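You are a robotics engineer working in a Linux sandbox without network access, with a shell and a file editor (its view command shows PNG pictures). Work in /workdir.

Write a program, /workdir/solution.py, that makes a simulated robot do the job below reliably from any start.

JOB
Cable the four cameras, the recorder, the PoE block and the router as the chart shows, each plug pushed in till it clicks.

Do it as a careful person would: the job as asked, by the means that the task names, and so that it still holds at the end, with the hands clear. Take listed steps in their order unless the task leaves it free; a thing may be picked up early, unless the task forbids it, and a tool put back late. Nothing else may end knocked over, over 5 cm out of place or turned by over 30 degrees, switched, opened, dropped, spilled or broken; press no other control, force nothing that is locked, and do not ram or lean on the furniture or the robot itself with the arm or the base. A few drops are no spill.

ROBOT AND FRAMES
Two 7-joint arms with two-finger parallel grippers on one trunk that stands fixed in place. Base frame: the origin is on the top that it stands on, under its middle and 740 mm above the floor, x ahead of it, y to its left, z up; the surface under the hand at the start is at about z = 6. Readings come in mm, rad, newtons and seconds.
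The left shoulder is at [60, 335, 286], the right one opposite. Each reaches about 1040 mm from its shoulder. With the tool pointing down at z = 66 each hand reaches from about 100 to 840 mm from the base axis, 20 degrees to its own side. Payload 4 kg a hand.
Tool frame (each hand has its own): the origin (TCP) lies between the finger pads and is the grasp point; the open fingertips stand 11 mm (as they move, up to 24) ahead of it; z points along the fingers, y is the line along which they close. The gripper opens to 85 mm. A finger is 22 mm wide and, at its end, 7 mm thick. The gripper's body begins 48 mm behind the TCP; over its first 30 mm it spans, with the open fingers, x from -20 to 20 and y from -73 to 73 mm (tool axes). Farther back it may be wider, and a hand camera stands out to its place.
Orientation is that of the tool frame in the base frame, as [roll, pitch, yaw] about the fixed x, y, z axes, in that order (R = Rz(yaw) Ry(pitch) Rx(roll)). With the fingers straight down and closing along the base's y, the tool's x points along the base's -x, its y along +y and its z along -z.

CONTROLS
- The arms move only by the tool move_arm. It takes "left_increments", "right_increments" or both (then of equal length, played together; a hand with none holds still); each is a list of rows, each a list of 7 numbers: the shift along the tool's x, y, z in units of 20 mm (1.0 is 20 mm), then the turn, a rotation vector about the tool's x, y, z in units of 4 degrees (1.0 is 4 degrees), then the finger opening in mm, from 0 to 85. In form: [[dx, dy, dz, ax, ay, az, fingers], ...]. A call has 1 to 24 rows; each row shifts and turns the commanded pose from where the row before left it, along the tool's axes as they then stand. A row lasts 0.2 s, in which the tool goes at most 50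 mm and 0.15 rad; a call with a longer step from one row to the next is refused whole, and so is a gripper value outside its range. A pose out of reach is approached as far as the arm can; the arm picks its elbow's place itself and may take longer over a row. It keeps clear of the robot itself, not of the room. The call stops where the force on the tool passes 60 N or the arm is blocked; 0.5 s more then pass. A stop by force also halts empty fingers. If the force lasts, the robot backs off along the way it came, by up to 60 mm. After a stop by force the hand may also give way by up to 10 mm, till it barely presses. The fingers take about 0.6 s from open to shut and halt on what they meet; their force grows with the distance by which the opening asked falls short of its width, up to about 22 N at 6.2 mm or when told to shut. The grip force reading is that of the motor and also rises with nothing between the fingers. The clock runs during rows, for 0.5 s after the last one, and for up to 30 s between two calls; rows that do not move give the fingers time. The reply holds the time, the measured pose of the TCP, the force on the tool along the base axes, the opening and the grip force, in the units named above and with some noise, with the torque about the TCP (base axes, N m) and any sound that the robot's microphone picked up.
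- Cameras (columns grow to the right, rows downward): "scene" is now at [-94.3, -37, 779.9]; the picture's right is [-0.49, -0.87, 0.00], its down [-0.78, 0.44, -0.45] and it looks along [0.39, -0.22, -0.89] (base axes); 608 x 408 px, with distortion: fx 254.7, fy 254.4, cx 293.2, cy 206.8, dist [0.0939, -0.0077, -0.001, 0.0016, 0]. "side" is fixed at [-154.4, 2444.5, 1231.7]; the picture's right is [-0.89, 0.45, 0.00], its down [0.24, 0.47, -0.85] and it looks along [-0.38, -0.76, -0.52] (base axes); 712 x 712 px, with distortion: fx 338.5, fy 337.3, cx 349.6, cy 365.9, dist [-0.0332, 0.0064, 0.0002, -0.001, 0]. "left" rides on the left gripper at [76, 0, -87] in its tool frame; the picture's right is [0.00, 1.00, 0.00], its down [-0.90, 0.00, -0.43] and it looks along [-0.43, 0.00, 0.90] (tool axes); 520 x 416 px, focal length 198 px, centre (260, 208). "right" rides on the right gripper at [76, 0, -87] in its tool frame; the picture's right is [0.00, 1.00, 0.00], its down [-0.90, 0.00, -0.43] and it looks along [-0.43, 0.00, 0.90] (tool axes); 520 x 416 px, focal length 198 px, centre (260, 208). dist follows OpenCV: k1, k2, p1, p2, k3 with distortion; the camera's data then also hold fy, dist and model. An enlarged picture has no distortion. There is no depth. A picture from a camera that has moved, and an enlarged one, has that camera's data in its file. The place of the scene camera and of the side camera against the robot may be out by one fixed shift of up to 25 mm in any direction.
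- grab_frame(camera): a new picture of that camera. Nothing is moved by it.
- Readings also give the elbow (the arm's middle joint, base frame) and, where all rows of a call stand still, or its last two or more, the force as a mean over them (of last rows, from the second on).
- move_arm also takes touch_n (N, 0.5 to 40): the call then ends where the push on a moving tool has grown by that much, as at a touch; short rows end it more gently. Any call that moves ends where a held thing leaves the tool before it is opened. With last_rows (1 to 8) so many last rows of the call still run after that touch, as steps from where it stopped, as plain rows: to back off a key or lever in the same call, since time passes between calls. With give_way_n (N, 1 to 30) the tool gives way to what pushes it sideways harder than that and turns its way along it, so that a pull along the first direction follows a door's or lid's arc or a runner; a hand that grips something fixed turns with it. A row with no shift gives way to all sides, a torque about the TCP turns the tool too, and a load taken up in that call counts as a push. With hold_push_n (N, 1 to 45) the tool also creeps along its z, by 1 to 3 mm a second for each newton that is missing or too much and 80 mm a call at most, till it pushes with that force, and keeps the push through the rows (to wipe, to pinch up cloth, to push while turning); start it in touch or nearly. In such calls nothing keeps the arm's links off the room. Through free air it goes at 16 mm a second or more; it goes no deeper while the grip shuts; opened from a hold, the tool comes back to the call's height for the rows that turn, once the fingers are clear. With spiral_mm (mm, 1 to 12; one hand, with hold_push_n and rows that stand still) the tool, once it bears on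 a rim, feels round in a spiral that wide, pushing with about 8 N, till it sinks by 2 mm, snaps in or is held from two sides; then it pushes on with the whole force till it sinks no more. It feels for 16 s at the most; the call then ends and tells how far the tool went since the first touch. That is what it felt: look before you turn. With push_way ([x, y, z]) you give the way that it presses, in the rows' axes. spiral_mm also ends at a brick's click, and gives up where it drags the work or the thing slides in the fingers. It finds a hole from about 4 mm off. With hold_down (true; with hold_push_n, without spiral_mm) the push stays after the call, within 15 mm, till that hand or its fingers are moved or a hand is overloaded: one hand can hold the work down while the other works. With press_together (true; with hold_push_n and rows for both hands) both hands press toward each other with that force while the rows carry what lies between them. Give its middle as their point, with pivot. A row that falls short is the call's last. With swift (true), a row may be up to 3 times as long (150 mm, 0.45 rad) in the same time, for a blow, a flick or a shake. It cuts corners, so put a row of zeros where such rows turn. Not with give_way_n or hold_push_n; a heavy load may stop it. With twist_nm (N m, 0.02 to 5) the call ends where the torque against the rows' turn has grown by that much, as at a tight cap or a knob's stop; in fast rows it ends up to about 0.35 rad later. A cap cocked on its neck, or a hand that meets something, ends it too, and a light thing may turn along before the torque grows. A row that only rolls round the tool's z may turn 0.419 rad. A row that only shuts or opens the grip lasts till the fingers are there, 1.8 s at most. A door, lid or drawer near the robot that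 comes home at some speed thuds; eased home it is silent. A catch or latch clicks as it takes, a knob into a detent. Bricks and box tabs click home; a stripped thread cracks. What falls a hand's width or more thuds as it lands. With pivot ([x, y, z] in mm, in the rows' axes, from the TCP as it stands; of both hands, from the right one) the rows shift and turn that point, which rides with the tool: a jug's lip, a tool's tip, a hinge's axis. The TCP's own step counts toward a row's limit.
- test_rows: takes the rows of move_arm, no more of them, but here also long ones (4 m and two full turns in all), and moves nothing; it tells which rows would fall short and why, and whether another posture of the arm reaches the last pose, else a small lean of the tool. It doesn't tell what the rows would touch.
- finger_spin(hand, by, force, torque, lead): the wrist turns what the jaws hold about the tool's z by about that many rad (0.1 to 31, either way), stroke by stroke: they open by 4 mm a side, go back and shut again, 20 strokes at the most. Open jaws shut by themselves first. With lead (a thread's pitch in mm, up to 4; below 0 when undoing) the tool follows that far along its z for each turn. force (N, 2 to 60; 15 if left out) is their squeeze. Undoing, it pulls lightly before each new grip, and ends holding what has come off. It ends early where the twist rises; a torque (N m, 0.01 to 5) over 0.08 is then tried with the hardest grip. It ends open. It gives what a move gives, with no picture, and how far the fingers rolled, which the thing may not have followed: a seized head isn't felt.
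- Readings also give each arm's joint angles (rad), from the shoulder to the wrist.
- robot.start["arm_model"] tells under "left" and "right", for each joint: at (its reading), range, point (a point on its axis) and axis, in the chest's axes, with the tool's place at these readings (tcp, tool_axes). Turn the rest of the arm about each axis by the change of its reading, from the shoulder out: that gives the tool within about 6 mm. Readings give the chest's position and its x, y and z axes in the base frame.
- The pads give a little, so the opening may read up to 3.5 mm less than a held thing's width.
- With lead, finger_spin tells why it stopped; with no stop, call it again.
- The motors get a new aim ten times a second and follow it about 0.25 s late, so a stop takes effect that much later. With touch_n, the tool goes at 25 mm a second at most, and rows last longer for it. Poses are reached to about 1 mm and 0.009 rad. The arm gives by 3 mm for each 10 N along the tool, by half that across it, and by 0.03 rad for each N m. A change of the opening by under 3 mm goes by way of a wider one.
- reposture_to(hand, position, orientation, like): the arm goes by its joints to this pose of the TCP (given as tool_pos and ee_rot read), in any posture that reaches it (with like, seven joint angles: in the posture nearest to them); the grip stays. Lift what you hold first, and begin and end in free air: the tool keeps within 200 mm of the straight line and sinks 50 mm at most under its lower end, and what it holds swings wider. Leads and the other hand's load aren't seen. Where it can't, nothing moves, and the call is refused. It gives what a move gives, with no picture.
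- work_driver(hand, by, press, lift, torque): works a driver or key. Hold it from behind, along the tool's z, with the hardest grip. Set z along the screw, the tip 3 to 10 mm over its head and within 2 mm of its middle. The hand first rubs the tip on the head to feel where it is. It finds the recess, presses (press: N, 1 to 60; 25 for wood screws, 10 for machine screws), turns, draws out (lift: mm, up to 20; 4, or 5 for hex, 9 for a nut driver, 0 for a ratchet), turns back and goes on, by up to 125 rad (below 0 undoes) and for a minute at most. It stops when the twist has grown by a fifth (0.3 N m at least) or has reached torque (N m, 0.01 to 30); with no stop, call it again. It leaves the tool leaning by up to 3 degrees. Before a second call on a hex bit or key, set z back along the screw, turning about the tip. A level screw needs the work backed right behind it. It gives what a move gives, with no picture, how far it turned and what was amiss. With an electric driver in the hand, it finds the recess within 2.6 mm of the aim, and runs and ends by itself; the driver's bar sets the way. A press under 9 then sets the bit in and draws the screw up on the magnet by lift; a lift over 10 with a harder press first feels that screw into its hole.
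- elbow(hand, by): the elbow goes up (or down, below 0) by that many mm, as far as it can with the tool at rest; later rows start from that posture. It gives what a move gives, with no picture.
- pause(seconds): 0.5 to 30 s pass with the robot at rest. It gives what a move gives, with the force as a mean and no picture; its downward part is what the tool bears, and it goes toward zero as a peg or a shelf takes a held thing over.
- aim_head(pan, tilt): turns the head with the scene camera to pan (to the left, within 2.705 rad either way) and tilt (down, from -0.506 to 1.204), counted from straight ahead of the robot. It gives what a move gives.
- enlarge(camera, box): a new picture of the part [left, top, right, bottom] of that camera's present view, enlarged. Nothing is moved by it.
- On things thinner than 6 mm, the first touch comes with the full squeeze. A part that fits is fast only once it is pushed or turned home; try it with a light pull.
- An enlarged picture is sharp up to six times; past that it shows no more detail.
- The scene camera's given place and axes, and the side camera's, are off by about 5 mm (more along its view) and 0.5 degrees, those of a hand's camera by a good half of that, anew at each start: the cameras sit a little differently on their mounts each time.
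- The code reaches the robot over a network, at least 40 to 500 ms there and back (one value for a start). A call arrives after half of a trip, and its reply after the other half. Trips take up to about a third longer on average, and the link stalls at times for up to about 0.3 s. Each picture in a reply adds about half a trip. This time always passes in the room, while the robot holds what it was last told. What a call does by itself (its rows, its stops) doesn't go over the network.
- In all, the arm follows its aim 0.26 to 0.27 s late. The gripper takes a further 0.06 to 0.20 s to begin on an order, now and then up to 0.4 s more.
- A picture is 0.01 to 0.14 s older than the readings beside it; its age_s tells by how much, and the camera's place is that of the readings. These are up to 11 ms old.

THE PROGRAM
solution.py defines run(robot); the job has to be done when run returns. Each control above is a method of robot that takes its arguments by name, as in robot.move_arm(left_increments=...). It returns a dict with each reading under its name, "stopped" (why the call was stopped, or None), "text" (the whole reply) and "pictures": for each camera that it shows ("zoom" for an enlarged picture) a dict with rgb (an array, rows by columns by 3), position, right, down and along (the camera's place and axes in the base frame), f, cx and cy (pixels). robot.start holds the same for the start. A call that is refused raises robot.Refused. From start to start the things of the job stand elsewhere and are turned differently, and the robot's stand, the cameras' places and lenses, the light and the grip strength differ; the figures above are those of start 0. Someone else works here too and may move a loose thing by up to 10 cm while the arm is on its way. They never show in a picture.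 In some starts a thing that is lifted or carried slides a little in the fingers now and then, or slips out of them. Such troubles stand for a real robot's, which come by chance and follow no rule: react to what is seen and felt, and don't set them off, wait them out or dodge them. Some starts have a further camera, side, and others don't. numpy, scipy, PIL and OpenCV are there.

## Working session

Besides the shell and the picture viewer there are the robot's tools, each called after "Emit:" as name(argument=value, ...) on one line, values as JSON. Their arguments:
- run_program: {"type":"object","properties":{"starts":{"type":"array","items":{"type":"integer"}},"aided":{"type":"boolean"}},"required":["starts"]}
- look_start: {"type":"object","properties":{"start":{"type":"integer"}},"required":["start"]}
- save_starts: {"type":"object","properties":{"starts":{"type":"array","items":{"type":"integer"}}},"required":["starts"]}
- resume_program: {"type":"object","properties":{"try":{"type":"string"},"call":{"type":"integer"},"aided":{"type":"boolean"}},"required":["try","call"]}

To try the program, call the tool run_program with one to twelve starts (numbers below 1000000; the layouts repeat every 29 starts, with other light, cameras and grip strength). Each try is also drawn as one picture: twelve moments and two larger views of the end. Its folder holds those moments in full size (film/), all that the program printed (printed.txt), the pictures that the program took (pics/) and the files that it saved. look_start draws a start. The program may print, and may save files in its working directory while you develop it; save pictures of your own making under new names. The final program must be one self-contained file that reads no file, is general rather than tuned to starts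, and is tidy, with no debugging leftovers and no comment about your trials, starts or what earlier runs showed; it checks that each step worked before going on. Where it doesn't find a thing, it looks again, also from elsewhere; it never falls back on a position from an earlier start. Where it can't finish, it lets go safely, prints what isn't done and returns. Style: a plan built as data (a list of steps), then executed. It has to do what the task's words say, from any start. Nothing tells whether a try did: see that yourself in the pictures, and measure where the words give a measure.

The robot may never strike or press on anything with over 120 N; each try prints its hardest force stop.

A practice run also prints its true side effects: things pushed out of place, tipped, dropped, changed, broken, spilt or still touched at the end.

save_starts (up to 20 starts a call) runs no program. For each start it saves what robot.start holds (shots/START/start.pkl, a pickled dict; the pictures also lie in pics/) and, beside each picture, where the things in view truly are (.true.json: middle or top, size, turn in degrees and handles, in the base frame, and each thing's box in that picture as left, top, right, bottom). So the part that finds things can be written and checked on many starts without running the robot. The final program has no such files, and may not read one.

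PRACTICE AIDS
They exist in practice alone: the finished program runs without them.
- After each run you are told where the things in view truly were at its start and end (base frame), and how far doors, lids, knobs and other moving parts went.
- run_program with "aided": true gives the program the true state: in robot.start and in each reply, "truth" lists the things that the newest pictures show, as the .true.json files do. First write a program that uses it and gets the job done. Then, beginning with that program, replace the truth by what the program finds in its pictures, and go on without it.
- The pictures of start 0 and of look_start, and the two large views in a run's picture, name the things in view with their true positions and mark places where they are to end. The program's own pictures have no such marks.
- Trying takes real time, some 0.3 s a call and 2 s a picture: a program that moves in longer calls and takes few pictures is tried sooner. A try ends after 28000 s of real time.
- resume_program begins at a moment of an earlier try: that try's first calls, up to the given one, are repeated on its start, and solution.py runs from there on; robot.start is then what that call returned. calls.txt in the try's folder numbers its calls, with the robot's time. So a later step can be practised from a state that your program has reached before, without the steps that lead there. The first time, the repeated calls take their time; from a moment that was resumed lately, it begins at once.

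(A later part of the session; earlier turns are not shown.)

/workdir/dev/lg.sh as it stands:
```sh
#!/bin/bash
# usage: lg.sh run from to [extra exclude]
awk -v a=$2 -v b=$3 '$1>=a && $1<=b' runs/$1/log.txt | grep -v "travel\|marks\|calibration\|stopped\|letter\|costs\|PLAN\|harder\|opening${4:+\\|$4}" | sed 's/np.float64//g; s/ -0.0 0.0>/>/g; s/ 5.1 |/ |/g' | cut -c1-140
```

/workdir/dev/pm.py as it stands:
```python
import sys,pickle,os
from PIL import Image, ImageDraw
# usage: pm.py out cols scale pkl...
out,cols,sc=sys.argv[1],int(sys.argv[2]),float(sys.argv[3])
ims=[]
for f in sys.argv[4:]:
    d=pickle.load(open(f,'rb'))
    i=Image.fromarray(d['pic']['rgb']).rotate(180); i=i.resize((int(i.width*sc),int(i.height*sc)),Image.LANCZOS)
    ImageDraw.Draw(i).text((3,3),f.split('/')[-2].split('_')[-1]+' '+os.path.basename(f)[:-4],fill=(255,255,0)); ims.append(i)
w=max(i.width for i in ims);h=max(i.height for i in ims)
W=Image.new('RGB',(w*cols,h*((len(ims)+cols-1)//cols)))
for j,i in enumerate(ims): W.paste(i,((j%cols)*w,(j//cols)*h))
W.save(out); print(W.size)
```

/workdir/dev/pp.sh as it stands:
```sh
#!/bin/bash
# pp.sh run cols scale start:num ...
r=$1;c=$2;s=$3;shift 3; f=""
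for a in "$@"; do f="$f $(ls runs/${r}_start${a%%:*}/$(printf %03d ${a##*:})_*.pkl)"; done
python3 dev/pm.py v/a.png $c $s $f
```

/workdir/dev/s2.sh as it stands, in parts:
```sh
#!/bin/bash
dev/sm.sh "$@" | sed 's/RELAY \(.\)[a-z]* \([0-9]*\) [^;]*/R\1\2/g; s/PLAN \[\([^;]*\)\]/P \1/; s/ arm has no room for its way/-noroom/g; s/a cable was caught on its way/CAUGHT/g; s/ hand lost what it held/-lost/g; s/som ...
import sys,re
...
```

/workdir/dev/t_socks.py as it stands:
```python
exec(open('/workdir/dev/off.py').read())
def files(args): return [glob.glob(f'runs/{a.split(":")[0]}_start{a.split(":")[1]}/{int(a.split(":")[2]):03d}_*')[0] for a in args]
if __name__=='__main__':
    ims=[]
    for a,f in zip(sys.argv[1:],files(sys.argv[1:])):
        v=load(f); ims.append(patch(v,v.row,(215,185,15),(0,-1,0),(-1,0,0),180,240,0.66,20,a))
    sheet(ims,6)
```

```bash
cd /workdir; cat src/d_arm.py
```

```text
# ---------------------------------------------------------------- the arms

FRAME, FOCAL = np.array([520, 416]), 198.2
HAND_BALLS = np.array([[76, 0, -87, 25], [-30, 0, -120, 25], [45, 0, -165, 25], [0, 0, -125, 40],
                       [0, 38, -55, 22], [0, -38, -55, 22], [0, 20, -20, 15], [0, -20, -20, 15],
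                       [0, 10, 10, 11], [0, -10, 10, 11]], float)
LINK_MARGINS = np.interp(np.arange(17), (5, 10), (28, 0))   # the elbow's place is less sure than the wrist's
JOINT_MARGINS = np.array([0.225, 0.2, 0.225, 0.1, 0.225, 0.15, 0.225])   # nearer to its ends, a joint pushes the elbow aside
MAST_BALLS = np.array([[-z / 9, 0, z, 45] for z in range(0, 800, 60)], float)


def link_balls(*joints):
    """Balls (x, y, z, radius) along the links from joint to joint."""
    joints = np.broadcast_arrays(*joints)
    points = np.concatenate([np.linspace(a, b, 7, axis=-2)[..., 1:, :] for a, b in zip(joints, joints[1:])], -2)
    return np.concatenate([points, np.full_like(points[..., :1], 46)], -1)


def hand_balls(tool):
    return np.column_stack([tool(HAND_BALLS[:, :3]), HAND_BALLS[:, 3]])


def gap_between(balls, others):
    """The least gap from each set of balls to the others."""
    gaps = (cdist(balls[..., :3].reshape(-1, 3), others[:, :3]) - others[:, 3]).min(1)
    return (gaps.reshape(balls.shape[:-1]) - balls[..., 3]).min(-1)


def shoulder_freedom(q):
    """Where this is small, the elbow is hard to foresee."""
    return np.hypot(np.sin(q[..., 1]), np.cos(q[..., 2]))


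def stations_of(route):
    return [route[0], *(step for start, goal in zip(route, route[1:]) for step in start.towards(goal, 40, 7))]


STEERING, NO_WAY = 1.5, 1e4   # the costs of swinging the elbow aside, and of what cannot be done


def tolls(rooms, least):
    """The cost of postures with those kinds of room."""
    return (10 * np.exp(-np.maximum(rooms, -10) / 6) + NO_WAY * (rooms < least)).sum(0)


class Course:
    """For each posture that an arm can have at each station of its way, what the rest of the way costs."""

    def __init__(self, arm, stations, other, joints=None):
        postures, elbows = arm.chain.postures(stations)
        self.stations, self.postures = stations, postures.reshape(len(stations), -1, 7)
        rooms = arm.rooms(postures, elbows, stations, other).reshape(-1, *self.postures.shape[:2])
        least = 5 if joints is None else np.minimum(-10, rooms[:, :1, self.nearest(0, joints), None] - 3)
        own_costs = tolls(rooms, least) + np.tile(0.2 * SWIVELS ** 2 + 30 * (SWIVELS / SWIVELS[-1]) ** 16, 4)
        own_costs += 5 * ndimage.gaussian_filter1d((own_costs >= NO_WAY) * 1.0, 1.5)   # the elbow may stray a little
        apart = np.abs(np.subtract.outer(*[np.arange(rooms.shape[2])] * 2))
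        steering = STEERING * (apart > 0) + 0.05 * apart
        self.leeway, self.costs, self.aims = rooms[0], np.zeros_like(own_costs), np.zeros(own_costs.shape, int)
        next_postures, next_costs = self.postures[-1], 6 * own_costs[-1]   # the arm stays a while at the end
        for i in reversed(range(len(stations))):
            jumps, barred = cdist(self.postures[i], next_postures), own_costs[i] >= NO_WAY
            breaks = (np.abs(np.diff(self.postures[i], axis=0)).max(1) > 1) | barred[1:] | barred[:-1]
            parts = np.cumsum(np.append(0, breaks | (stations[i].p[2] < 80)))
            options = next_costs[jumps.argmin(1)] + NO_WAY * (jumps.min(1) > 1.2) + steering + NO_WAY * (parts[:, None] != parts)
            self.aims[i], self.costs[i] = options.argmin(1), own_costs[i] + options.min(1)
            next_postures, next_costs = self.postures[i], self.costs[i]

    def nearest(self, index, q):
        return np.linalg.norm(self.postures[index] - q, axis=1).argmin()

    def cost(self, q):
        return self.costs[0, self.nearest(0, q)]

    def beginnings(self):
        """The best posture to begin in, for each branch."""
        best = self.costs[0].reshape(4, -1).argmin(1) + np.arange(4) * len(SWIVELS)
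        return self.postures[0, best[self.costs[0, best] < NO_WAY]]

    def steering(self, q):
        """The postures by which the elbow is to be swung aside before the arm sets out."""
        now = self.nearest(0, q)
        aim = self.aims[0, now]
        return self.postures[0, np.linspace(now, aim, 1 + (abs(aim - now) + 4) // 5).round().astype(int)[1:]]

    def free_run(self, chain, q, last):
        """The station up to which the elbow can be left to itself."""
        doubt = -10
        for index in range(1, last + 1):
            q = chain.follow(q, self.stations[index])
            now = self.nearest(index, q)
            doubt += 4 if shoulder_freedom(q) > 0.45 else 20
            strays = np.abs(self.postures[index, now] - q).max() > 0.3
            if strays or self.costs[index, now] >= NO_WAY or self.leeway[index, now] < doubt:
                return max(1, index - 1)
            if self.aims[index, now] != now:
                return index
        return last


class Arm:
    def __init__(self, cell, name):
        self.cell, self.name = cell, name
        self.chain = Chain(cell.reply['arm_model'][name], np.array(cell.reply['chest position']))
        self.side = np.sign(self.chain.shoulder[1])
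        self.opening = float(np.clip(self.reading('opening'), 0, 85))
        self.correction, self.shift = Pose(), np.zeros(3)
        self.other, self.parked = None, False
        self.rest = (350, 480, 380) if self.side > 0 else (370, -330, 380)
        self.row = None        # the row's pose by this arm's readings
        self.load = None       # the pose of what it holds, in the tool's frame
        self.aim = self.pose   # the commanded pose; the hand lands a little off it, anew with each move

    def reading(self, what):
        return np.array(self.cell.reply[f'{self.name}_{what}'], float)

    @property
    def pose(self):
        return Pose(self.reading('tool_pos'), Rotation.from_euler('xyz', self.reading('ee_rot')).as_matrix())

    @property
    def joints(self):
        return self.reading('joint angles')

    def body(self, q=None):
        points, _, tool = self.chain.forward(self.joints if q is None else q)
        return np.vstack([link_balls(*points[1:6:2], tool(-165 * Z)), hand_balls(tool)])

    # ------------------------------------------------------------ planning

    def pedestal(self):
        return np.array([[*self.chain.shoulder[:2], z, 48] for z in range(40, 300, 60)])

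    def rooms(self, q, elbows, tools, other):
        """The room (mm) of postures: of links and hand to the surroundings and to the robot, and in the joints."""
        wrists, flanges = (np.array([[tool(-back * Z)] for tool in tools]) for back in (self.chain.lengths[2], 165))
        links = link_balls(self.chain.shoulder, elbows, wrists, flanges)[:, None, :, 1:]
        hands = np.array([[[hand_balls(tool)]] for tool in tools])
        fixed, row = np.vstack([MAST_BALLS, self.other.pedestal(), other]), self.cell.row
        gaps = [FAR if row is None else (room_at(row.inverse()(balls[..., :3])) - balls[..., 3] - margin).min(-1)
                for balls, margin in ((links, LINK_MARGINS), (hands, 0))]
        ends = ((np.minimum(q - self.chain.low, self.chain.high - q) - JOINT_MARGINS) * [200, 200, 200, 400, 200, 200, 200]).min(-1)
        return np.array(np.broadcast_arrays(
            gaps[0], 40 + 10 * gaps[1],
            np.minimum(gap_between(links, fixed), gap_between(hands, fixed)) - 10,
            np.minimum(gap_between(links[..., -7:, :], self.pedestal()), gap_between(hands, self.pedestal())) - 10,
            np.maximum(ends, ends / 4), np.minimum(8 + 50 * shoulder_freedom(q), 12 + 80 * np.abs(q[..., 5]))))

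    def rooms_in(self, postures):
        """The same for a run of postures, leaving out the joints."""
        points, _, tools = zip(*map(self.chain.forward, postures))
        return self.rooms(np.array(postures)[:, None, None], np.array(points)[:, 3:4], tools, self.other.body())[:4, :, 0, 0]

    def course(self, route):
        """The course from where the arm is."""
        return Course(self, stations_of([self.aim, *route]), self.other.body(), self.joints)

    def can(self, route):
        """Whether the arm has room for the route, once the other one is out of the way."""
        at_rest = self.other.chain.postures([hand_at(self.other.rest)])[0][0, 0, len(SWIVELS) // 2]
        return len(Course(self, stations_of(route), self.other.body(None if self.other.parked else at_rest)).beginnings()) > 0

    def can_now(self, route):
        """Whether it has room for the route from where it is, without a change of posture."""
        return Course(self, stations_of([self.aim, *route]), self.other.body()).cost(self.joints) < NO_WAY

    def swing(self, goal):
        """The postures on the way to the goal by the joints, and the tool's poses in them."""
        postures = np.linspace(self.joints, goal, 3 + int(np.abs(goal - self.joints).max() * 6))[1:]
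        return postures, [self.chain.forward(q)[2] for q in postures]

    def swing_cost(self, goal):
        postures, tools = self.swing(goal)
        low = any(tool.p[2] < 110 for tool in tools)
        return tolls(self.rooms_in(postures), 0).sum() + NO_WAY * low + 3 + 1.5 * np.abs(goal - self.joints).max()

    # ------------------------------------------------------------ moving

    def move(self, *route, mm=40, rest=0, opening=None, **options):
        """Goes along the route in straight lines, mm to a row, and rests for some rows; tells if it got there."""
        self.opening, self.parked = self.opening if opening is None else float(opening), False
        poses, rows, stopped = [self.aim], [], None
        for start, goal in zip((self.aim, *route), route):
            for step in start.towards(goal, mm, min(7.0, max(2.0, mm / 4))):
                change = poses[-1].inverse() * step
                shift = np.round(change.p / 20, 2)   # the robot takes rows to two decimals
                swing = np.round(np.degrees(Rotation.from_matrix(change.R).as_rotvec()) / 4, 2)
                rows.append([*shift.tolist(), *swing.tolist(), self.opening])
                poses.append(poses[-1] * Pose(shift * 20, Rotation.from_rotvec(np.radians(swing * 4)).as_matrix()))
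        rows += [[0.0] * 6 + [self.opening]] * rest
        for first in range(0, len(rows), 24):
            stopped = self.cell.call('move_arm', **{f'{self.name}_increments': rows[first:first + 24]}, **options)['stopped']
            if stopped:
                note('   stopped', self.name, re.sub(r'.*hand.: |the |tool |\(.*?\)', '', stopped)[:150], self.pose, self.reading('contact_force'))  #dev
                break
        self.aim = poses[-1]
        if stopped:
            row = re.search(r'row (\d+)', stopped)
            row = first + int(row[1]) if row else len(poses)
            touched = 'asked' in stopped and row < len(poses)
            self.aim = poses[row - 1].nearest_towards(poses[row], self.pose) if touched else self.pose
        if route:
            off = self.aim.inverse() * self.pose
            self.aim = self.aim.between(self.pose, 0.2 if np.linalg.norm(off.p) < 2.5 and angle_of(off.R) < 1.5 else 1)
        if stopped and 'left the tool' in stopped:
            self.load = None
            raise Trouble(f'the {self.name} hand lost what it held')
        if not stopped and np.linalg.norm(self.pose.p - poses[-1].p) >= 12: note('   SHORT', self.name, poses[-1], self.pose, self.joints)  #dev
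        return not stopped and np.linalg.norm(self.pose.p - poses[-1].p) < 12

    def nudge(self, *route, force, mm=20, opening=None):
        """Goes slowly along the route till it meets that force; tells whether it got to the end."""
        return self.move(*route, mm=mm, opening=opening, touch_n=force)

    def grip(self, opening, rows=4):
        self.move(opening=opening, rest=rows)
        return float(self.reading('opening'))

    def drift(self, stations, **options):
        """Goes by the stations with the elbow left to itself, if that stays well away from everything."""
        postures = list(itertools.accumulate(stations, self.chain.follow, initial=self.joints))
        rooms = self.rooms_in(postures)
        note('   DRIFT', self.name, rooms.min(1))  #dev
        if (rooms.min(1) < np.minimum((30, -10, -10, -10), rooms[:, 0] - 3)).any():
            raise Trouble(f'the {self.name} arm has no room for its way')
        return self.move(*stations, **options)

    def steer(self, route, then=(), **options):
        """Goes along the route, swinging the elbow aside where it lacks room for that or for what comes then."""
        stations, beyond = stations_of([self.aim, *route])[1:], stations_of([route[-1], *then])[1:]
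        while True:
            course = Course(self, [self.aim, *stations, *beyond], self.other.body(), self.joints)
            if course.cost(self.joints) >= NO_WAY:
                if not beyond:
                    return self.drift(stations, **options)
                note('   NO WAY BEYOND', self.name)  #dev
                beyond = []
                continue
            for q in course.steering(self.joints):
                self.reposture(course.stations[0], q)
                note('   steered', self.name, q, self.joints - q)  #dev
            if not stations:
                return True
            count = course.free_run(self.chain, self.joints, len(stations))
            if not self.move(*stations[:count], **options):
                return False
            if course.leeway[count, course.nearest(count, self.joints)] < 15: note('   LEEWAY', course.leeway[count, course.nearest(count, self.joints)], self.joints)  #dev
            stations = stations[count:]

    def travel(self, *route, then=(), opening=None):
        """Goes through free air along the route, in a posture that also suits the poses that come then."""
        for _ in range(2):
            course = self.course([*route, *then])
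            cost = course.cost(self.joints)
            note('   travel', self.name, route[-1], 'cost', cost)  #dev
            if cost > min(course.costs[0].min() + 15, 100):
                route = self.change_posture(route, then, min(cost, NO_WAY))
            if not self.steer(route, then, mm=41, rest=1, opening=opening):
                raise Trouble(f'the {self.name} hand did not get where it was sent')
            if self.course(then).cost(self.joints) < NO_WAY:
                return
            route = route[-1:]

    def change_posture(self, route, then, cost):
        """Takes a posture that costs less, over the route's start or high up, if there is one; gives the route that is left."""
        first = next((i for i, pose in enumerate(route) if np.linalg.norm((pose.p - self.aim.p)[:2]) > 3), len(route) - 1)
        aloft, risen = (470, 200 * self.side, 420), self.aim.at_height(max(self.aim.p[2], 140))
        starts = [route[first].at_height(max(route[first].p[2], z)) for z in (140, 280)] + [Pose(aloft, route[first].R)]
        courses = [Course(self, stations_of([start, *route[first:], *then]), self.other.body()) for start in starts]
        choices = [(course.cost(q), q) for course in courses for q in course.beginnings()]
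        for stop in (None, aloft, (480, 330 * self.side, 560), (520, 60 * self.side, 330)):
            if not any(rest + (40 if stop else 8) < cost for rest, _ in choices):
                break
            with suppress(Trouble):
                self.steer(self.way_to(stop) if stop else [risen], mm=41)
            total, q = min(((rest + self.swing_cost(q), q) for rest, q in choices), key=lambda choice: choice[0])
            if total < min(cost, NO_WAY if stop else min(rest for rest, _ in choices) + 40):
                note('   reposture', self.name, q, stop, total)  #dev
                self.swing_to(q)
                return route[first:]
        return route

    def reposture(self, pose, q):
        self.cell.call('reposture_to', hand=self.name, position=pose.p.tolist(), like=q.tolist(),
                       orientation=Rotation.from_matrix(pose.R).as_euler('xyz').tolist())
        self.aim, self.parked = self.pose, False

    def swing_to(self, q, splits=3):
        """Goes to the posture by the joints, in parts where the robot refuses the whole."""
        tools, half = self.swing(q)[1], (self.joints + q) / 2
        path = np.array([tool.p for tool in tools])
        chord = np.linspace(self.pose.p, path[-1], len(path) + 1)[1:]
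        if not splits:
            return self.reposture(tools[-1], q)
        if np.linalg.norm(path - chord, axis=1).max() < 170 and path[:, 2].min() > chord[:, 2].min() - 40:
            with suppress(Trouble):
                return self.reposture(tools[-1], q)
        self.swing_to(half, splits - 1)
        self.swing_to(q, splits - 1)

    def way_to(self, point):
        """The easiest route up and to the point, with the fingers down."""
        risen, heading = self.aim.at_height(max(self.aim.p[2], 150)), wrapped(self.aim.heading + 180)
        routes = [[risen, hand_at(point, heading)] for heading in (0, -45, 45, -90, 90, heading)]
        return min(routes, key=lambda route: self.course(route).cost(self.joints))

    def park(self):
        """Goes up and out to its own side."""
        if not self.parked:
            self.travel(*self.way_to(self.rest))
            self.parked = True

    # ------------------------------------------------------------ looking

    def view(self, picture):
        return View(picture, float(self.reading('opening')), self.correction, self.shift)

    def look(self, target, width):
        """An enlarged picture that spans about width (mm) at the target."""
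        seen = (self.pose * CAMERA * self.correction).inverse()(target)
        half = np.clip(width / np.linalg.norm(seen) * FOCAL / FRAME[0], 1 / 6, 1) * FRAME / 2
        middle = np.clip(seen[:2] / max(seen[2], 1.0) * FOCAL + FRAME / 2, half, FRAME - half)
        box = np.round(np.concatenate([middle - half, middle + half])).astype(int).tolist()
        return self.view(self.cell.call('enlarge', camera=self.name, box=box)['pictures']['zoom'])

    def learn_camera(self):
        """Looks at the recorder from several sides to learn how the camera sits, and where the row is."""
        row = self.cell.row
        middle = row(RECORDER_MARKS[[0, -1]].mean(0))
        poses = [hand_at(middle + offset, heading, lean) for offset, heading, lean in (
            ((40, 80, 110), 0, 0), ((20, 0, 75), -45, 0), ((10, 0, 95), 0, 14), ((20, 0, 75), 45, 0), ((40, -80, 110), 0, 0))]
        self.travel(self.pose.at_height(max(self.pose.p[2], 220)), poses[0].at_height(220), then=poses, opening=85)
        views, offsets = [], []
        for pose in poses:
            self.travel(pose)
            views.append(self.look(middle, 215))
            keep(views[-1], f'{self.name}_cal')  #dev
            offsets.append((self.pose * CAMERA).p - views[-1].given.p)
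        self.shift = np.mean(offsets, 0)
        self.correction, self.row = calibrate([View(view.picture, 85, shift=self.shift) for view in views], row)
        self.cell.row = self.row
```

```bash
cd /workdir; cat src/c_sockets.py; cat src/c_things.py
```

```text
# ---------------------------------------------------------------- the bullet cameras' loose sockets
# A socket's origin is in its face, on the line along which a plug goes in.

SOCKETS = {'camera B': 131.5, 'camera C': 51}   # where along the row their cables leave the cameras' feet
FEET, CABLE = 235, 226                          # how far back those are, and how far a socket reaches from there
SOCKET_AXIS = 8.6
LABEL, BODY = np.array([11.6, 0, 11.2]), np.array([11.6, 0, 1.4])   # their middles
SOCKET = (Pattern()
          .panel((LABEL[0] - 7.5, LABEL[0] + 7.5), (-7.5, 7.5), LABEL[2], YELLOW, 1.2)
          .edge((3, -8, 10.6), (3, 8, 10.6), X, Z, BRIGHT, 1.0))
NOTCH = (Pattern()   # the top of its opening, with the slot for the latch
         .panel(0, (-1.9, 1.9), (5.3, 7.2), -BRIGHT, 0.5, '+lr')
         .edge((0, 3.6, 4.1), (0, 5.5, 4.1), -Z, -X, -BRIGHT, 0.4)
         .edge((0, -3.6, 4.1), (0, -5.5, 4.1), -Z, -X, -BRIGHT, 0.4))


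def yellow(tints):
    return (tints @ YELLOW > 0.55) & (tints[..., 0] - tints[..., 1] < 0.33)


def label_mask(view, points):
    return yellow(view.sample(view.logs(), points) - np.median(view.logs(), (0, 1))) & view.shows(points)


def fit_socket(views, pose, ranges, samples):
    """A socket's pose and score; a twisted cable may stand it on an edge."""
    fits = [SOCKET.fit(views, SOCKET.changed(pose, np.array([0, 0, 0, roll, 0, 0])), ranges, (1.5, 0.8), samples)
            for roll in (0, -45, 45)]
    return max(fits, key=lambda fit: fit[1] - abs(fit[0].angles[2]) / 900)


def letter_on(view, socket):
    """B has a bar across its middle, where C is open."""
    def shade(x, y):
        return view.sample(view.logs(), socket(LABEL + np.stack(np.meshgrid(x, y, [0]), -1)[:, :, 0]))[..., :2].mean()
    paper, stem = shade([-4, 0, 4], [-5.5, 5.5]), shade([-2, 0, 2], [1.6, 2.2])
    note('letter', paper, stem, shade([0, 0.4, 0.8], [-1.4, -0.6, 0.2]))  #dev
    return 'B' if shade([0, 0.4, 0.8], [-1.4, -0.6, 0.2]) < (paper + stem) / 2 else 'C'


def socket_plan(row, z):
    return Plan(row.p[:2] + (-70, -20), row.p[:2] + (200, 182), z, 0.5)


def find_sockets(view, row):
    """The poses of the sockets whose labels show, by their cameras' names."""
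    plan = socket_plan(row, SOCKET_AXIS + LABEL[2])
    patches, count = ndimage.label(ndimage.binary_fill_holes(ndimage.binary_closing(label_mask(view, plan.points), iterations=2)))
    found = []
    for index in range(1, count + 1):
        points = plan.points[patches == index]
        if 90 < len(points) * plan.grain ** 2 < 400:
            guesses = [Pose.at(points.mean(0), heading).ahead(*-LABEL) for heading in range(0, 360, 10)]
            guess = max(guesses, key=lambda pose: SOCKET.scores([view], pose, np.zeros((1, 6)), 1.5)[0] + 0.15 * pose.R[0, 0])
            pose, score = fit_socket([view], guess, (2, 2, 0, 22, 0, 12), 128)
            note('socket', row.inverse() * pose, score)  #dev
            if score > 0.35:
                found.append((score, letter_on(view, pose), Pose.at(pose(LABEL), pose.heading).ahead(*-LABEL)))
    return {f'camera {letter}': pose for _, letter, pose in sorted(found, key=lambda entry: entry[0])}


def find_fallen_socket(views, row, other):
    """The pose of a socket that has rolled onto its side, from its white body and the views' glimpses of its label; or None."""
    plan = socket_plan(row, 15)
    white = lead_masks(views[0], plan)['white'] | label_mask(views[0], plan.points)
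    spots = row.inverse()(plan.points)
    white = ndimage.binary_closing(white, iterations=3) & (room_at(spots) > 1) & (spots[..., 0] < 165)
    width = ndimage.distance_transform_edt(white) * plan.grain * (np.linalg.norm(plan.points - other(BODY), axis=-1) > 19)
    if width.max() < 7.8:
        return None
    middle = plan.points[width > width.max() - 0.7].mean(0)
    body = max((Pose.at(middle, heading) for heading in range(-130, 131, 3)),
               key=lambda pose: plan.value(white, pose(grid((13, 32), (-3, 4)))).mean())
    right, left = (sum(label_mask(view, body(grid((-7, 8), y))[None]).sum() for view in views) for y in ((-16, -3), (4, 17)))
    outwards = 87 - row.inverse()(middle)[1]
    note('fallen', row.inverse() * body, width.max(), right, left)  #dev
    return body.ahead(-BODY[0]).at_height(SOCKET_AXIS) * Pose.at((0, 0, 0), roll=90 * np.sign(right - left or outwards))


# ---------------------------------------------------------------- the things on the bench
# The row of devices has its origin on the bench, under the recorder's port PoE 1.

RECORDER_TOP = 41.2
RECORDER_MARKS = np.array([[3.5, y, RECORDER_TOP] for y in (0, -32, -64, -96, -160)])

ROW = (Pattern()
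       .panel((0, 152), (-184, 24), RECORDER_TOP, -BRIGHT, 12)
       .panel((0, 92), (-317, -209), 34.0, BRIGHT, 10)
       .panel((0, 80), (-453, -341), 34.0, BLUE - BRIGHT, 10))

MARKS = Pattern()
for mark in RECORDER_MARKS:
    MARKS.panel((mark[0] - 2.1, mark[0] + 2.1), (mark[1] - 1.6, mark[1] + 1.6), RECORDER_TOP, BRIGHT, 1.0)

PORTS = {'camera A': (0, 204, 14.2), 'recorder PoE 1': (0, 0, 16.2), 'recorder PoE 2': (0, -32, 16.2),
         'recorder PoE 3': (0, -64, 16.2), 'recorder LAN': (0, -160, 16.2), 'router 1': (0, -232, 16.2),
         'router 2': (0, -264, 16.2), 'PoE block uplink': (0, -366, 16.2), 'PoE block 1': (0, -404, 16.2),
         'camera D': (0, -530, 14.2)}
OPENING = Pattern().panel(0, (-6.3, 6.3), (-4.1, 7.0), -BRIGHT, 1.0)

# What stands about the row and has to be kept clear of: a box's lowest and highest corner, and a radius around it.
FAR = 2000
OBSTACLES = np.array([
    (-FAR, -FAR, -FAR, FAR, -640, FAR, 0),    # side wall
    (340, -FAR, -FAR, FAR, FAR, FAR, 0),      # back wall
    (-FAR, -FAR, -FAR, FAR, FAR, 0, 0),       # bench
    (195, -520, 0, FAR, 0, 360, 0),           # chart
    (183, 26, 74, FAR, 157, 124, 8),          # bullet cameras: bodies and feet
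    (200, 18, 0, FAR, 165, 74, 0),
    (65, 204, 0, 65, 204, 15, 43),            # dome camera A: foot, ball and port
    (65, 204, 0, 65, 204, 59, 34),
    (0, 192, 0, 30, 216, 27, 0),
    (65, -530, 0, 65, -530, 15, 43),          # dome camera D
    (65, -530, 0, 65, -530, 59, 34),
    (0, -542, 0, 30, -518, 27, 0),
    (0, -455, 0, 152, 24, 42, 0),             # recorder, router and PoE block
    (20, 385, 0, FAR, FAR, 330, 0),           # the neighbouring job's chart
], float)


def room_at(points):
    """How far points in the row's frame are from the nearest obstacle."""
    points = np.asarray(points)[..., None, :]
    outside = np.maximum(np.maximum(OBSTACLES[:, :3] - points, points - OBSTACLES[:, 3:6]), 0)
    return (np.linalg.norm(outside, axis=-1) - OBSTACLES[:, 6]).min(-1)


def find_row(views):
    """The row's pose, roughly, from wide views."""
    places = np.array([(x, y, 0, 0, 0, 0) for x in range(250, 560, 6) for y in range(-250, 360, 6)], float)
    best = places[ROW.scores(views, Pose(), places, 8.0).argmax()]
    return ROW.fit(views, Pose(best[:3]), (10, 10, 0, 0, 0, 5), (5.0, 2.5))[0]


def find_marks(view, row, slack):
    """The white marks over the recorder's ports that the view shows, and their pixels."""
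    steps = np.arange(-slack, slack + 0.1, 1.1)
    changes = np.array([(x, y, z, 0, 0, 0) for x in steps for y in steps for z in 0.7 * steps[::3]])
    best = changes[np.argsort(-MARKS.scores([view], row, changes, 1.2))[:3]]
    pose, score = max((MARKS.fit([view], MARKS.changed(row, change), (2, 2, 2, 0, 0, 1.5), (1.0, 0.8), 96) for change in best),
                      key=lambda entry: entry[1])
    marks, pixels = [], []
    for mark in RECORDER_MARKS:
        centre = pose(mark)
        for _ in range(2):
            plan = Plan(centre[:2] - 3.2, centre[:2] + 3.25, centre[2], 0.1)
            light = view.sample(view.rgb, plan.points).mean(-1)
            dark, bright = np.percentile(light, [25, 90])
            weight = np.clip((light - dark) / (bright - dark + 1), 0.3, 0.7) - 0.3 + 1e-9
            centre = np.tensordot(weight, plan.points, 2) / weight.sum()
        if score > 0.6 and bright > 2 * dark and np.linalg.norm(centre - pose(mark)) < 1.2 and view.shows(plan.points).all():
            marks.append(mark)
            pixels.append(view.project(centre))
    note('marks', pose, score, len(marks))  #dev
    return np.reshape(marks, (-1, 3)), np.reshape(pixels, (-1, 2))


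def calibrate(views, row):
    """How the camera really sits on its mount, and the row's pose, from views of the recorder's marks."""
    def unpack(v):
        return Pose(v[:3], Rotation.from_rotvec(np.radians(v[3:6])).as_matrix()), Pose.at(v[6:9], v[9])

    def misses(v):
        correction, pose = unpack(v)
        rows = [v[:3] / (3, 3, 5), v[3:6] / 0.3, v[8:9] / 0.2]
        for view, (marks, pixels) in zip(views, sightings):
            view.camera = view.tool * CAMERA * correction
            rows.append((view.project(pose(marks)) - pixels).ravel() / 0.2)
        return np.concatenate(rows)

    values = [0] * 6 + [*row.p, row.heading]
    for slack in (22, 3.3):
        sightings = [find_marks(view, unpack(values)[1], slack) for view in views]
        values = least_squares(misses, values, loss='soft_l1').x
        miss = np.percentile(np.abs(misses(values)), 90) * 0.2
        note('calibration', values, miss)  #dev
    if miss > 1.2 or sum(len(marks) >= 3 for marks, _ in sightings) < len(views) - 1:
        raise Trouble("the recorder's marks weren't seen well")
    return unpack(values)
```

```bash
cd /workdir; dev/pp.sh 032 4 0.6 43:26 43:27 43:28 43:32 43:34 43:58 43:61 43:63 46:82 46:85 46:87 46:90
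```

```text
(1248, 747)
```

View /workdir/v/a.png

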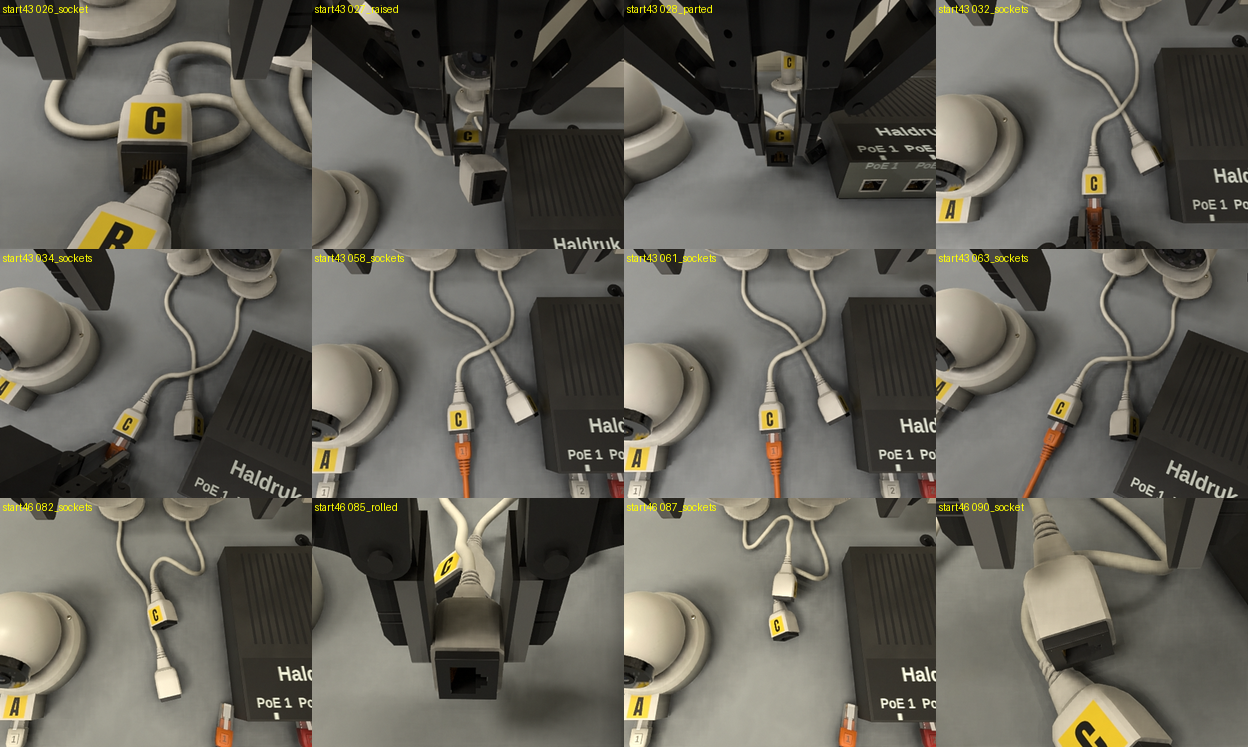

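```bash
cd /workdir; for d in runs/03[0-2]_start*; do g=$(grep -a "PULLED\|ROLL BACK\|fallen\|SLIDE\| label \|gripped as\|TROUBLE.*camera\|SEATED.*camera [BC]" $d/log.txt | awk '{ if ($2=="gripped" && ($4<12 && $4>-12)) next; print }' | sed 's/TROUBLE the /!/; s/socket of camera //; s/SEATED [a-z]* camera/OK/; s/\.[0-9]*//g; s/^ *//' | cut -c1-60 | head -14 | tr '\n' ';'); echo "$g" | grep -q "PULLED\|ROLL\|fallen\|SLIDE\|!\|gripped" && echo "${d#runs/}: $g"; done | cut -c1-700
```

```text
030_start13: 273 PULLED True True;308 !C does not sit well in the fingers;408 OK C;728 gripped as 12 <50 126 10 | -23 0 6>;738 label 0 21;806 OK B;
030_start14: 327 PULLED True True;419 OK C;854 OK B;
030_start17: 343 PULLED True True;376 !C does not sit well in the fingers;396 gripped as -13 <64 60 17 | 11 -0 -7>;409 label 0 21;486 fallen <41 58 15 | 17 -0 0> 10 24 0;503 OK C;768 fallen <41 58 15 | 14 -0 0> 10 25 9;780 gripped as 90 <30 54 8 | 14 -0 0>;792 label 0 20;794 ROLL BACK <127 94 32 | 10 -0 -45>;814 !B lay on its side;929 OK B;
030_start23: 312 PULLED True True;323 !hand could not lean over the C;342 SLIDE 43 136 [-15, -44, 0] [1, 1, 2];358 SLIDE 46 138 [-15, -44, 0] [-0, 0, 2];374 SLIDE 47 140 [-15, -44, 0] [0, -0, 2];390 SLIDE 49 141 [-15, -44, 0] [0, -1, 7];396 !hand has no room at the C;409 SLIDE 65 157 [-15, -44, 0] [-0, -0, 7];425 SLIDE 62 154 [-15, -44, 0] [0, -0, 5];441 SLIDE 61 155 [-15, -44, 0] [1, -1, 7];457 SLIDE 41 141 [-15, -44, 0] [0, 0, 2];462 !hand has no room at the C;477 SLIDE 48 144 [-15, -44, 0] [0, -1, 2];493 SLIDE 50 147 [-15, -44, 0] [-0, -0, 2];
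030_start4: 260 PULLED True True;329 OK C;645 OK B;
030_start5: 561 SLIDE 35 50 [-14, 45, 0] [-1, 2, -0];653 OK C;1234 OK B;
031_start30: 394 SLIDE 23 49 [-13, 44, 0] [0, -0, -0];486 OK C;935 OK B;
032_start33: 296 PULLED True True;372 OK C;713 OK B;
032_start42: 324 gripped as -28 <64 56 14 | 16 -0 -22>;335 label 0 21;344 PULLED True True;438 OK C;746 SLIDE 38 31 [-15, 45, 0] [0, -0, -0];763 gripped as 18 <24 60 11 | 20 -0 12>;780 label 0 20;861 OK B;
032_start43: 285 PULLED True True;360 OK C;695 SLIDE 41 30 [-14, 45, 0] [-0, 0, 14];718 SLIDE 41 29 [-14, 45, 0] [0, -1, 14];731 !hand has no room at the B;746 SLIDE 41 30 [-14, 45, 0] [-0, -0, 14];766 SLIDE 41 30 [-14, 45, 0] [-0, -0, 14];779 !hand has no room at the B;795 SLIDE 40 30 [-14, 45, 0] [-1, 0, 14];815 SLIDE 41 30 [-14, 45, 0] [-1, 1, 12];828 !hand has no room at the B;843 SLIDE 41 30 [-14, 45, 0] [0, -0, 14];864 SLIDE 41 29 [-14, 45, 0] [0, 0, 14];877 !hand has no room at the B;
032_start46: 315 PULLED True False;325 !cable of camera C is caught;342 gripped as -51 <68 59 12 | 22 0 -32>;351 label 0 21;374 gripped as -45 <64 77 12 | 14 -0 -31>;406 gripped as -43 <67 73 12 | 18 0 -33>;440 gripped as -42 <73 77 12 | 15 -0 -29>;537 gripped as -43 <74 80 14 | 13 0 -25>;574 gripped as -44 <74 80 15 | 13 -0 -26>;618 gripped as -44 <76 80 14 | 13 -0 -26>;654 gripped as -44 <76 80 12 | 12 0 -26>;690 gripped as -44 <76 80 14 | 13 0 -26>;1031 fallen <28 80 14 | 14 -0 0> 9 15 0;1038 gripped as 90 <17 76 8 | 14 -0 0>;
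032_start48: 382 PULLED True True;459 OK C;980 !B found no flat place;1033 !B does not sit well in the fingers;1144 OK B;
032_start52: 343 PULLED True True;438 OK C;609 SLIDE 96 47 [-26, 44, 0] [0, -0, 7];622 SLIDE 92 46 [-22, 44, 0] [-0, -0, 7];728 OK B;
```

```bash
cd /workdir; cat dev/off.py | head -60; cat dev/t_roll.py | head -40; cat dev/t_lock.py | head -50; cat dev/t_rollk.py | head -40
```

```text
import sys,pickle,glob,json,os
sys.path.insert(0,'/workdir')
import numpy as np
np.set_printoptions(precision=2,suppress=True,linewidth=170)
src=''.join(open(f'/workdir/src/{p}.py').read() for p in os.environ.get('PARTS','a_base b_pattern c_things c_plugs c_sockets d_arm').split())
exec(compile(src,'parts','exec'))
def note(*a): 
    if VERB[0]: print(*a)
VERB=[False]
def load(f,corr=None,opening=85,**k):
    d=pickle.load(open(f,'rb'))
    v=View(d['pic'],d.get('opening',opening),corr if corr is not None else Pose(*d['corr']),d.get('shift',np.zeros(3))); v.d=d; v.name=f
    if d.get('row') is not None: v.row=Pose(*d['row'])
    return v
from PIL import Image, ImageDraw
def cal_run(r,h,row):
    vs=[load(f'/workdir/runs/{r}/{h}_cal{i}.pkl',Pose()) for i in range(4)]
    px=[find_marks(v,row) for v in vs]
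    def un(x): return Pose(x[:3],Rotation.from_rotvec(np.radians(x[3:6])).as_matrix()),Pose.at([*x[6:8],x[9]],x[8])
    def mis(x):
        c,P=un(x); out=[x[:3]/3,x[3:6]/.3,x[9:]/1.5]
        for v,p in zip(vs,px):
            v.camera=v.given*c; out.append((v.project(P(RECORDER_MARKS))-p).ravel()/.15)
        return np.concatenate(out)
    return un(least_squares(mis,[0]*6+[*row.p[:2],0,0]).x)
def patch(v,frame,o,ex,ey,w,h,res,step=5,label=''):
    """ortho patch; o = local point at top-left, ex/ey unit local directions"""
    i,j=np.meshgrid(np.arange(int(w/res)),np.arange(int(h/res)))
    o,ex,ey=map(lambda a:np.array(a,float),(o,ex,ey))
    P=frame(o+i[...,None]*res*ex+j[...,None]*res*ey)
    I=Image.fromarray(v.sample(v.rgb,P)); d=ImageDraw.Draw(I)
    for t in np.arange(-1000,1000,1.0):
        u=(t-o@np.abs(ex))*ex.sum()/res
        if 0<=u<I.width:
            d.line([u,0,u,3 if t%step else 8],fill=(255,0,0))
            if t%step==0: d.text((u+2,8),'%g'%t,fill=(255,0,0))
        u=(t-o@np.abs(ey))*ey.sum()/res
        if 0<=u<I.height:
            d.line([0,u,3 if t%step else 8,u],fill=(255,0,0))
            if t%step==0: d.text((10,u-5),'%g'%t,fill=(255,0,0))
    d.text((30,I.height-12),label,fill=(0,255,0))
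    return np.array(I)
def sheet(ims,cols,out='/workdir/v/a.png'):
    h=max(i.shape[0] for i in ims); w=max(i.shape[1] for i in ims)
    W=np.zeros((h*((len(ims)+cols-1)//cols),w*cols,3),np.uint8)
    for j,i in enumerate(ims): W[j//cols*h:j//cols*h+i.shape[0],j%cols*w:j%cols*w+i.shape[1]]=i
    Image.fromarray(W).save(out); print(W.shape)
exec(compile(open('/workdir/src/e_scene.py').read(),'scene','exec'))
PAL={'white':(255,255,255),'black':(0,255,0),'red':(255,0,0),'orange':(255,160,0),'pink':(255,150,220),'purple':(120,0,255)}
def draw(sc,scale=1,label=''):
    im=sc.view.sample(sc.view.rgb,sc.plan.points); m=np.full_like(im,70); m[~sc.open]=30
    for c,k in sc.masks.items(): m[k]=PAL[c]
    o=np.hstack([im[::-1,::-1],m[::-1,::-1]]); I=Image.fromarray(cv2.resize(o,None,fx=scale,fy=scale,interpolation=cv2.INTER_AREA)); ImageDraw.Draw(I).text((2,2),label,fill=(255,255,0)); return np.array(I)
def whole(files,scale=1.0,label=''):
    vs=[load(f) for f in files]; row=vs[0].row
    pl=Plan(row.p[:2]+(-330,-650),row.p[:2]+(90,330),5,1/scale); out=np.zeros(pl.points.shape,np.uint8); best=np.full(pl.points.shape[:2],1e9)
    for v in vs:
        d=np.abs(pl.points[...,1]-v.camera.p[1])+1e6*~v.shows(pl.points); k=(d<best)&(d<1e6); out[k]=v.sample(v.rgb,pl.points)[k]; best[k]=d[k]
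    I=Image.fromarray(out[::-1,::-1]); ImageDraw.Draw(I).text((2,2),label,fill=(255,255,0)); return np.array(I)
exec(open('/workdir/dev/t_socks.py').read().split("if __name__")[0])
import time
def note(*a): NOTES.append(a)
NOTES=[]
for a,f in zip(sys.argv[1:],files(sys.argv[1:])):
    v=load(f); t=time.time(); NOTES.clear(); ss=find_sockets(v,v.row); R=v.row.inverse()
    print(a,[(str(n[1]),round(n[2],2)) for n in NOTES if n[0]=='socket'],list(ss),round(time.time()-t,1))
    d,n=os.path.dirname(f),int(os.path.basename(f)[:3])
    if len(ss)==1:
        vs=[v]+[load(g) for k in(1,2) for g in glob.glob(f'{d}/{n+k:03d}_sockets.pkl')]
        s=find_fallen_socket(vs,v.row,next(iter(ss.values()))); print('    fallen',s and R*s,NOTES[-1][2:] if s else '')
    for g in glob.glob(f'{d}/{n+1:03d}_socket.pkl'):
        w=load(g)
        for nm,s in ss.items():
            if w.shows(s(LABEL)) and np.abs(w.project(s(LABEL))-w.rgb.shape[1::-1]/np.array(2)).max()<60:
                p,sc=fit_socket([v,w],s,(6,4,8,25,15,12),320); print('    near',nm,R*p,round(sc,2),(R*p)(BODY))
exec(open('/workdir/dev/t_reach.py').read().split("if __name__")[0])
def traces(run):
    out=[]; f=open(f'/workdir/runs/{run}/trace.pkl','rb')
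    while True:
        try: out.append(pickle.load(f))
        except EOFError: return out
def at(run,t):
    k=int(run.split('start')[1])%29; j=mk(k); c=j.cell
    r=[x for x in traces(run) if x[3]['time']<=t+.06][-1][3]
    for h in('left','right'): c.robot.put(h,np.array(r[h+'_joint angles']))
    c.reply=dict(c.robot.r)
    for a in(c.left,c.right): a.aim=a.pose
    return j,c
def why(arm,route):
    co=arm.course(route); q=arm.joints; print('cost',co.cost(q),'best',co.costs[0].min())
    P,E=arm.chain.postures(co.stations); rooms=arm.rooms(P,E,co.stations,arm.other.body()).reshape(-1,*co.postures.shape[:2])
    now=co.nearest(0,q)
    for i,s in enumerate(co.stations):
        now=co.nearest(i,q); print(i,s,now,rooms[:,i,now].round(),co.postures[i,now].round(2),'aim',co.aims[i,now],round(co.costs[i,now])); q=co.postures[i,co.aims[i,now]]
def loud():
    globals()['note']=lambda *a: print(*[np.round(x,2) if isinstance(x,(np.ndarray,float)) else x for x in a])
exec(open('/workdir/dev/t_reach.py').read().split("if __name__")[0])
from multiprocessing import Pool
def one(k):
    j=mk(k); c=j.cell; out=[]; so=c.sockets['camera B']; h=c.left; N=[]
    globals()['note']=lambda *a: N.append(a)
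    c.right.travel(c.right.pose.at_height(300), c.row*STANDBY.at_height(200)*plug_hold(JOIN_LEAN), c.row*STANDBY*plug_hold(JOIN_LEAN))
    for p,hd,r in (((16,84,12.8),12,56),((44,52,11),-2,51),((56,75,12),22,-34),((43,55,8.6),32,90),((80,135,8.6),-50,-90)):
        try:
            s=c.row*Pose.at(p,hd,0,r); lean=so.lean_for(s.level())
            if lean is None: out.append('nolean'); continue
            h.travel(h.pose.at_height(max(h.pose.p[2], 190)), hand_at(c.row([95,90,190])))
            route=so.route(s.level(),lean); h.travel(route[0],then=route[1:]); h.move(route[1]); t=time.time()
            g=so.as_gripped(s,lean); h.move(g*socket_hold(lean)); h.load=h.pose.inverse()*g; carry(h,[g.moved(z=32)]); N.clear()
            so.roll_back(np.sign(r),None); out.append(f'l{lean} {r}->{g.angles[2]:.0f} back {[str(n[1]) for n in N if n[0]=="ROLL BACK"]} {time.time()-t:.0f}s'); h.load=None; rise(h); h.park()
        except Trouble as e: out.append(str(e))
    return k,ROWS[k],'\n    '.join(out)
for r in Pool(2).imap(one,list(map(int,sys.argv[1:]))): print(*r,flush=True)
```

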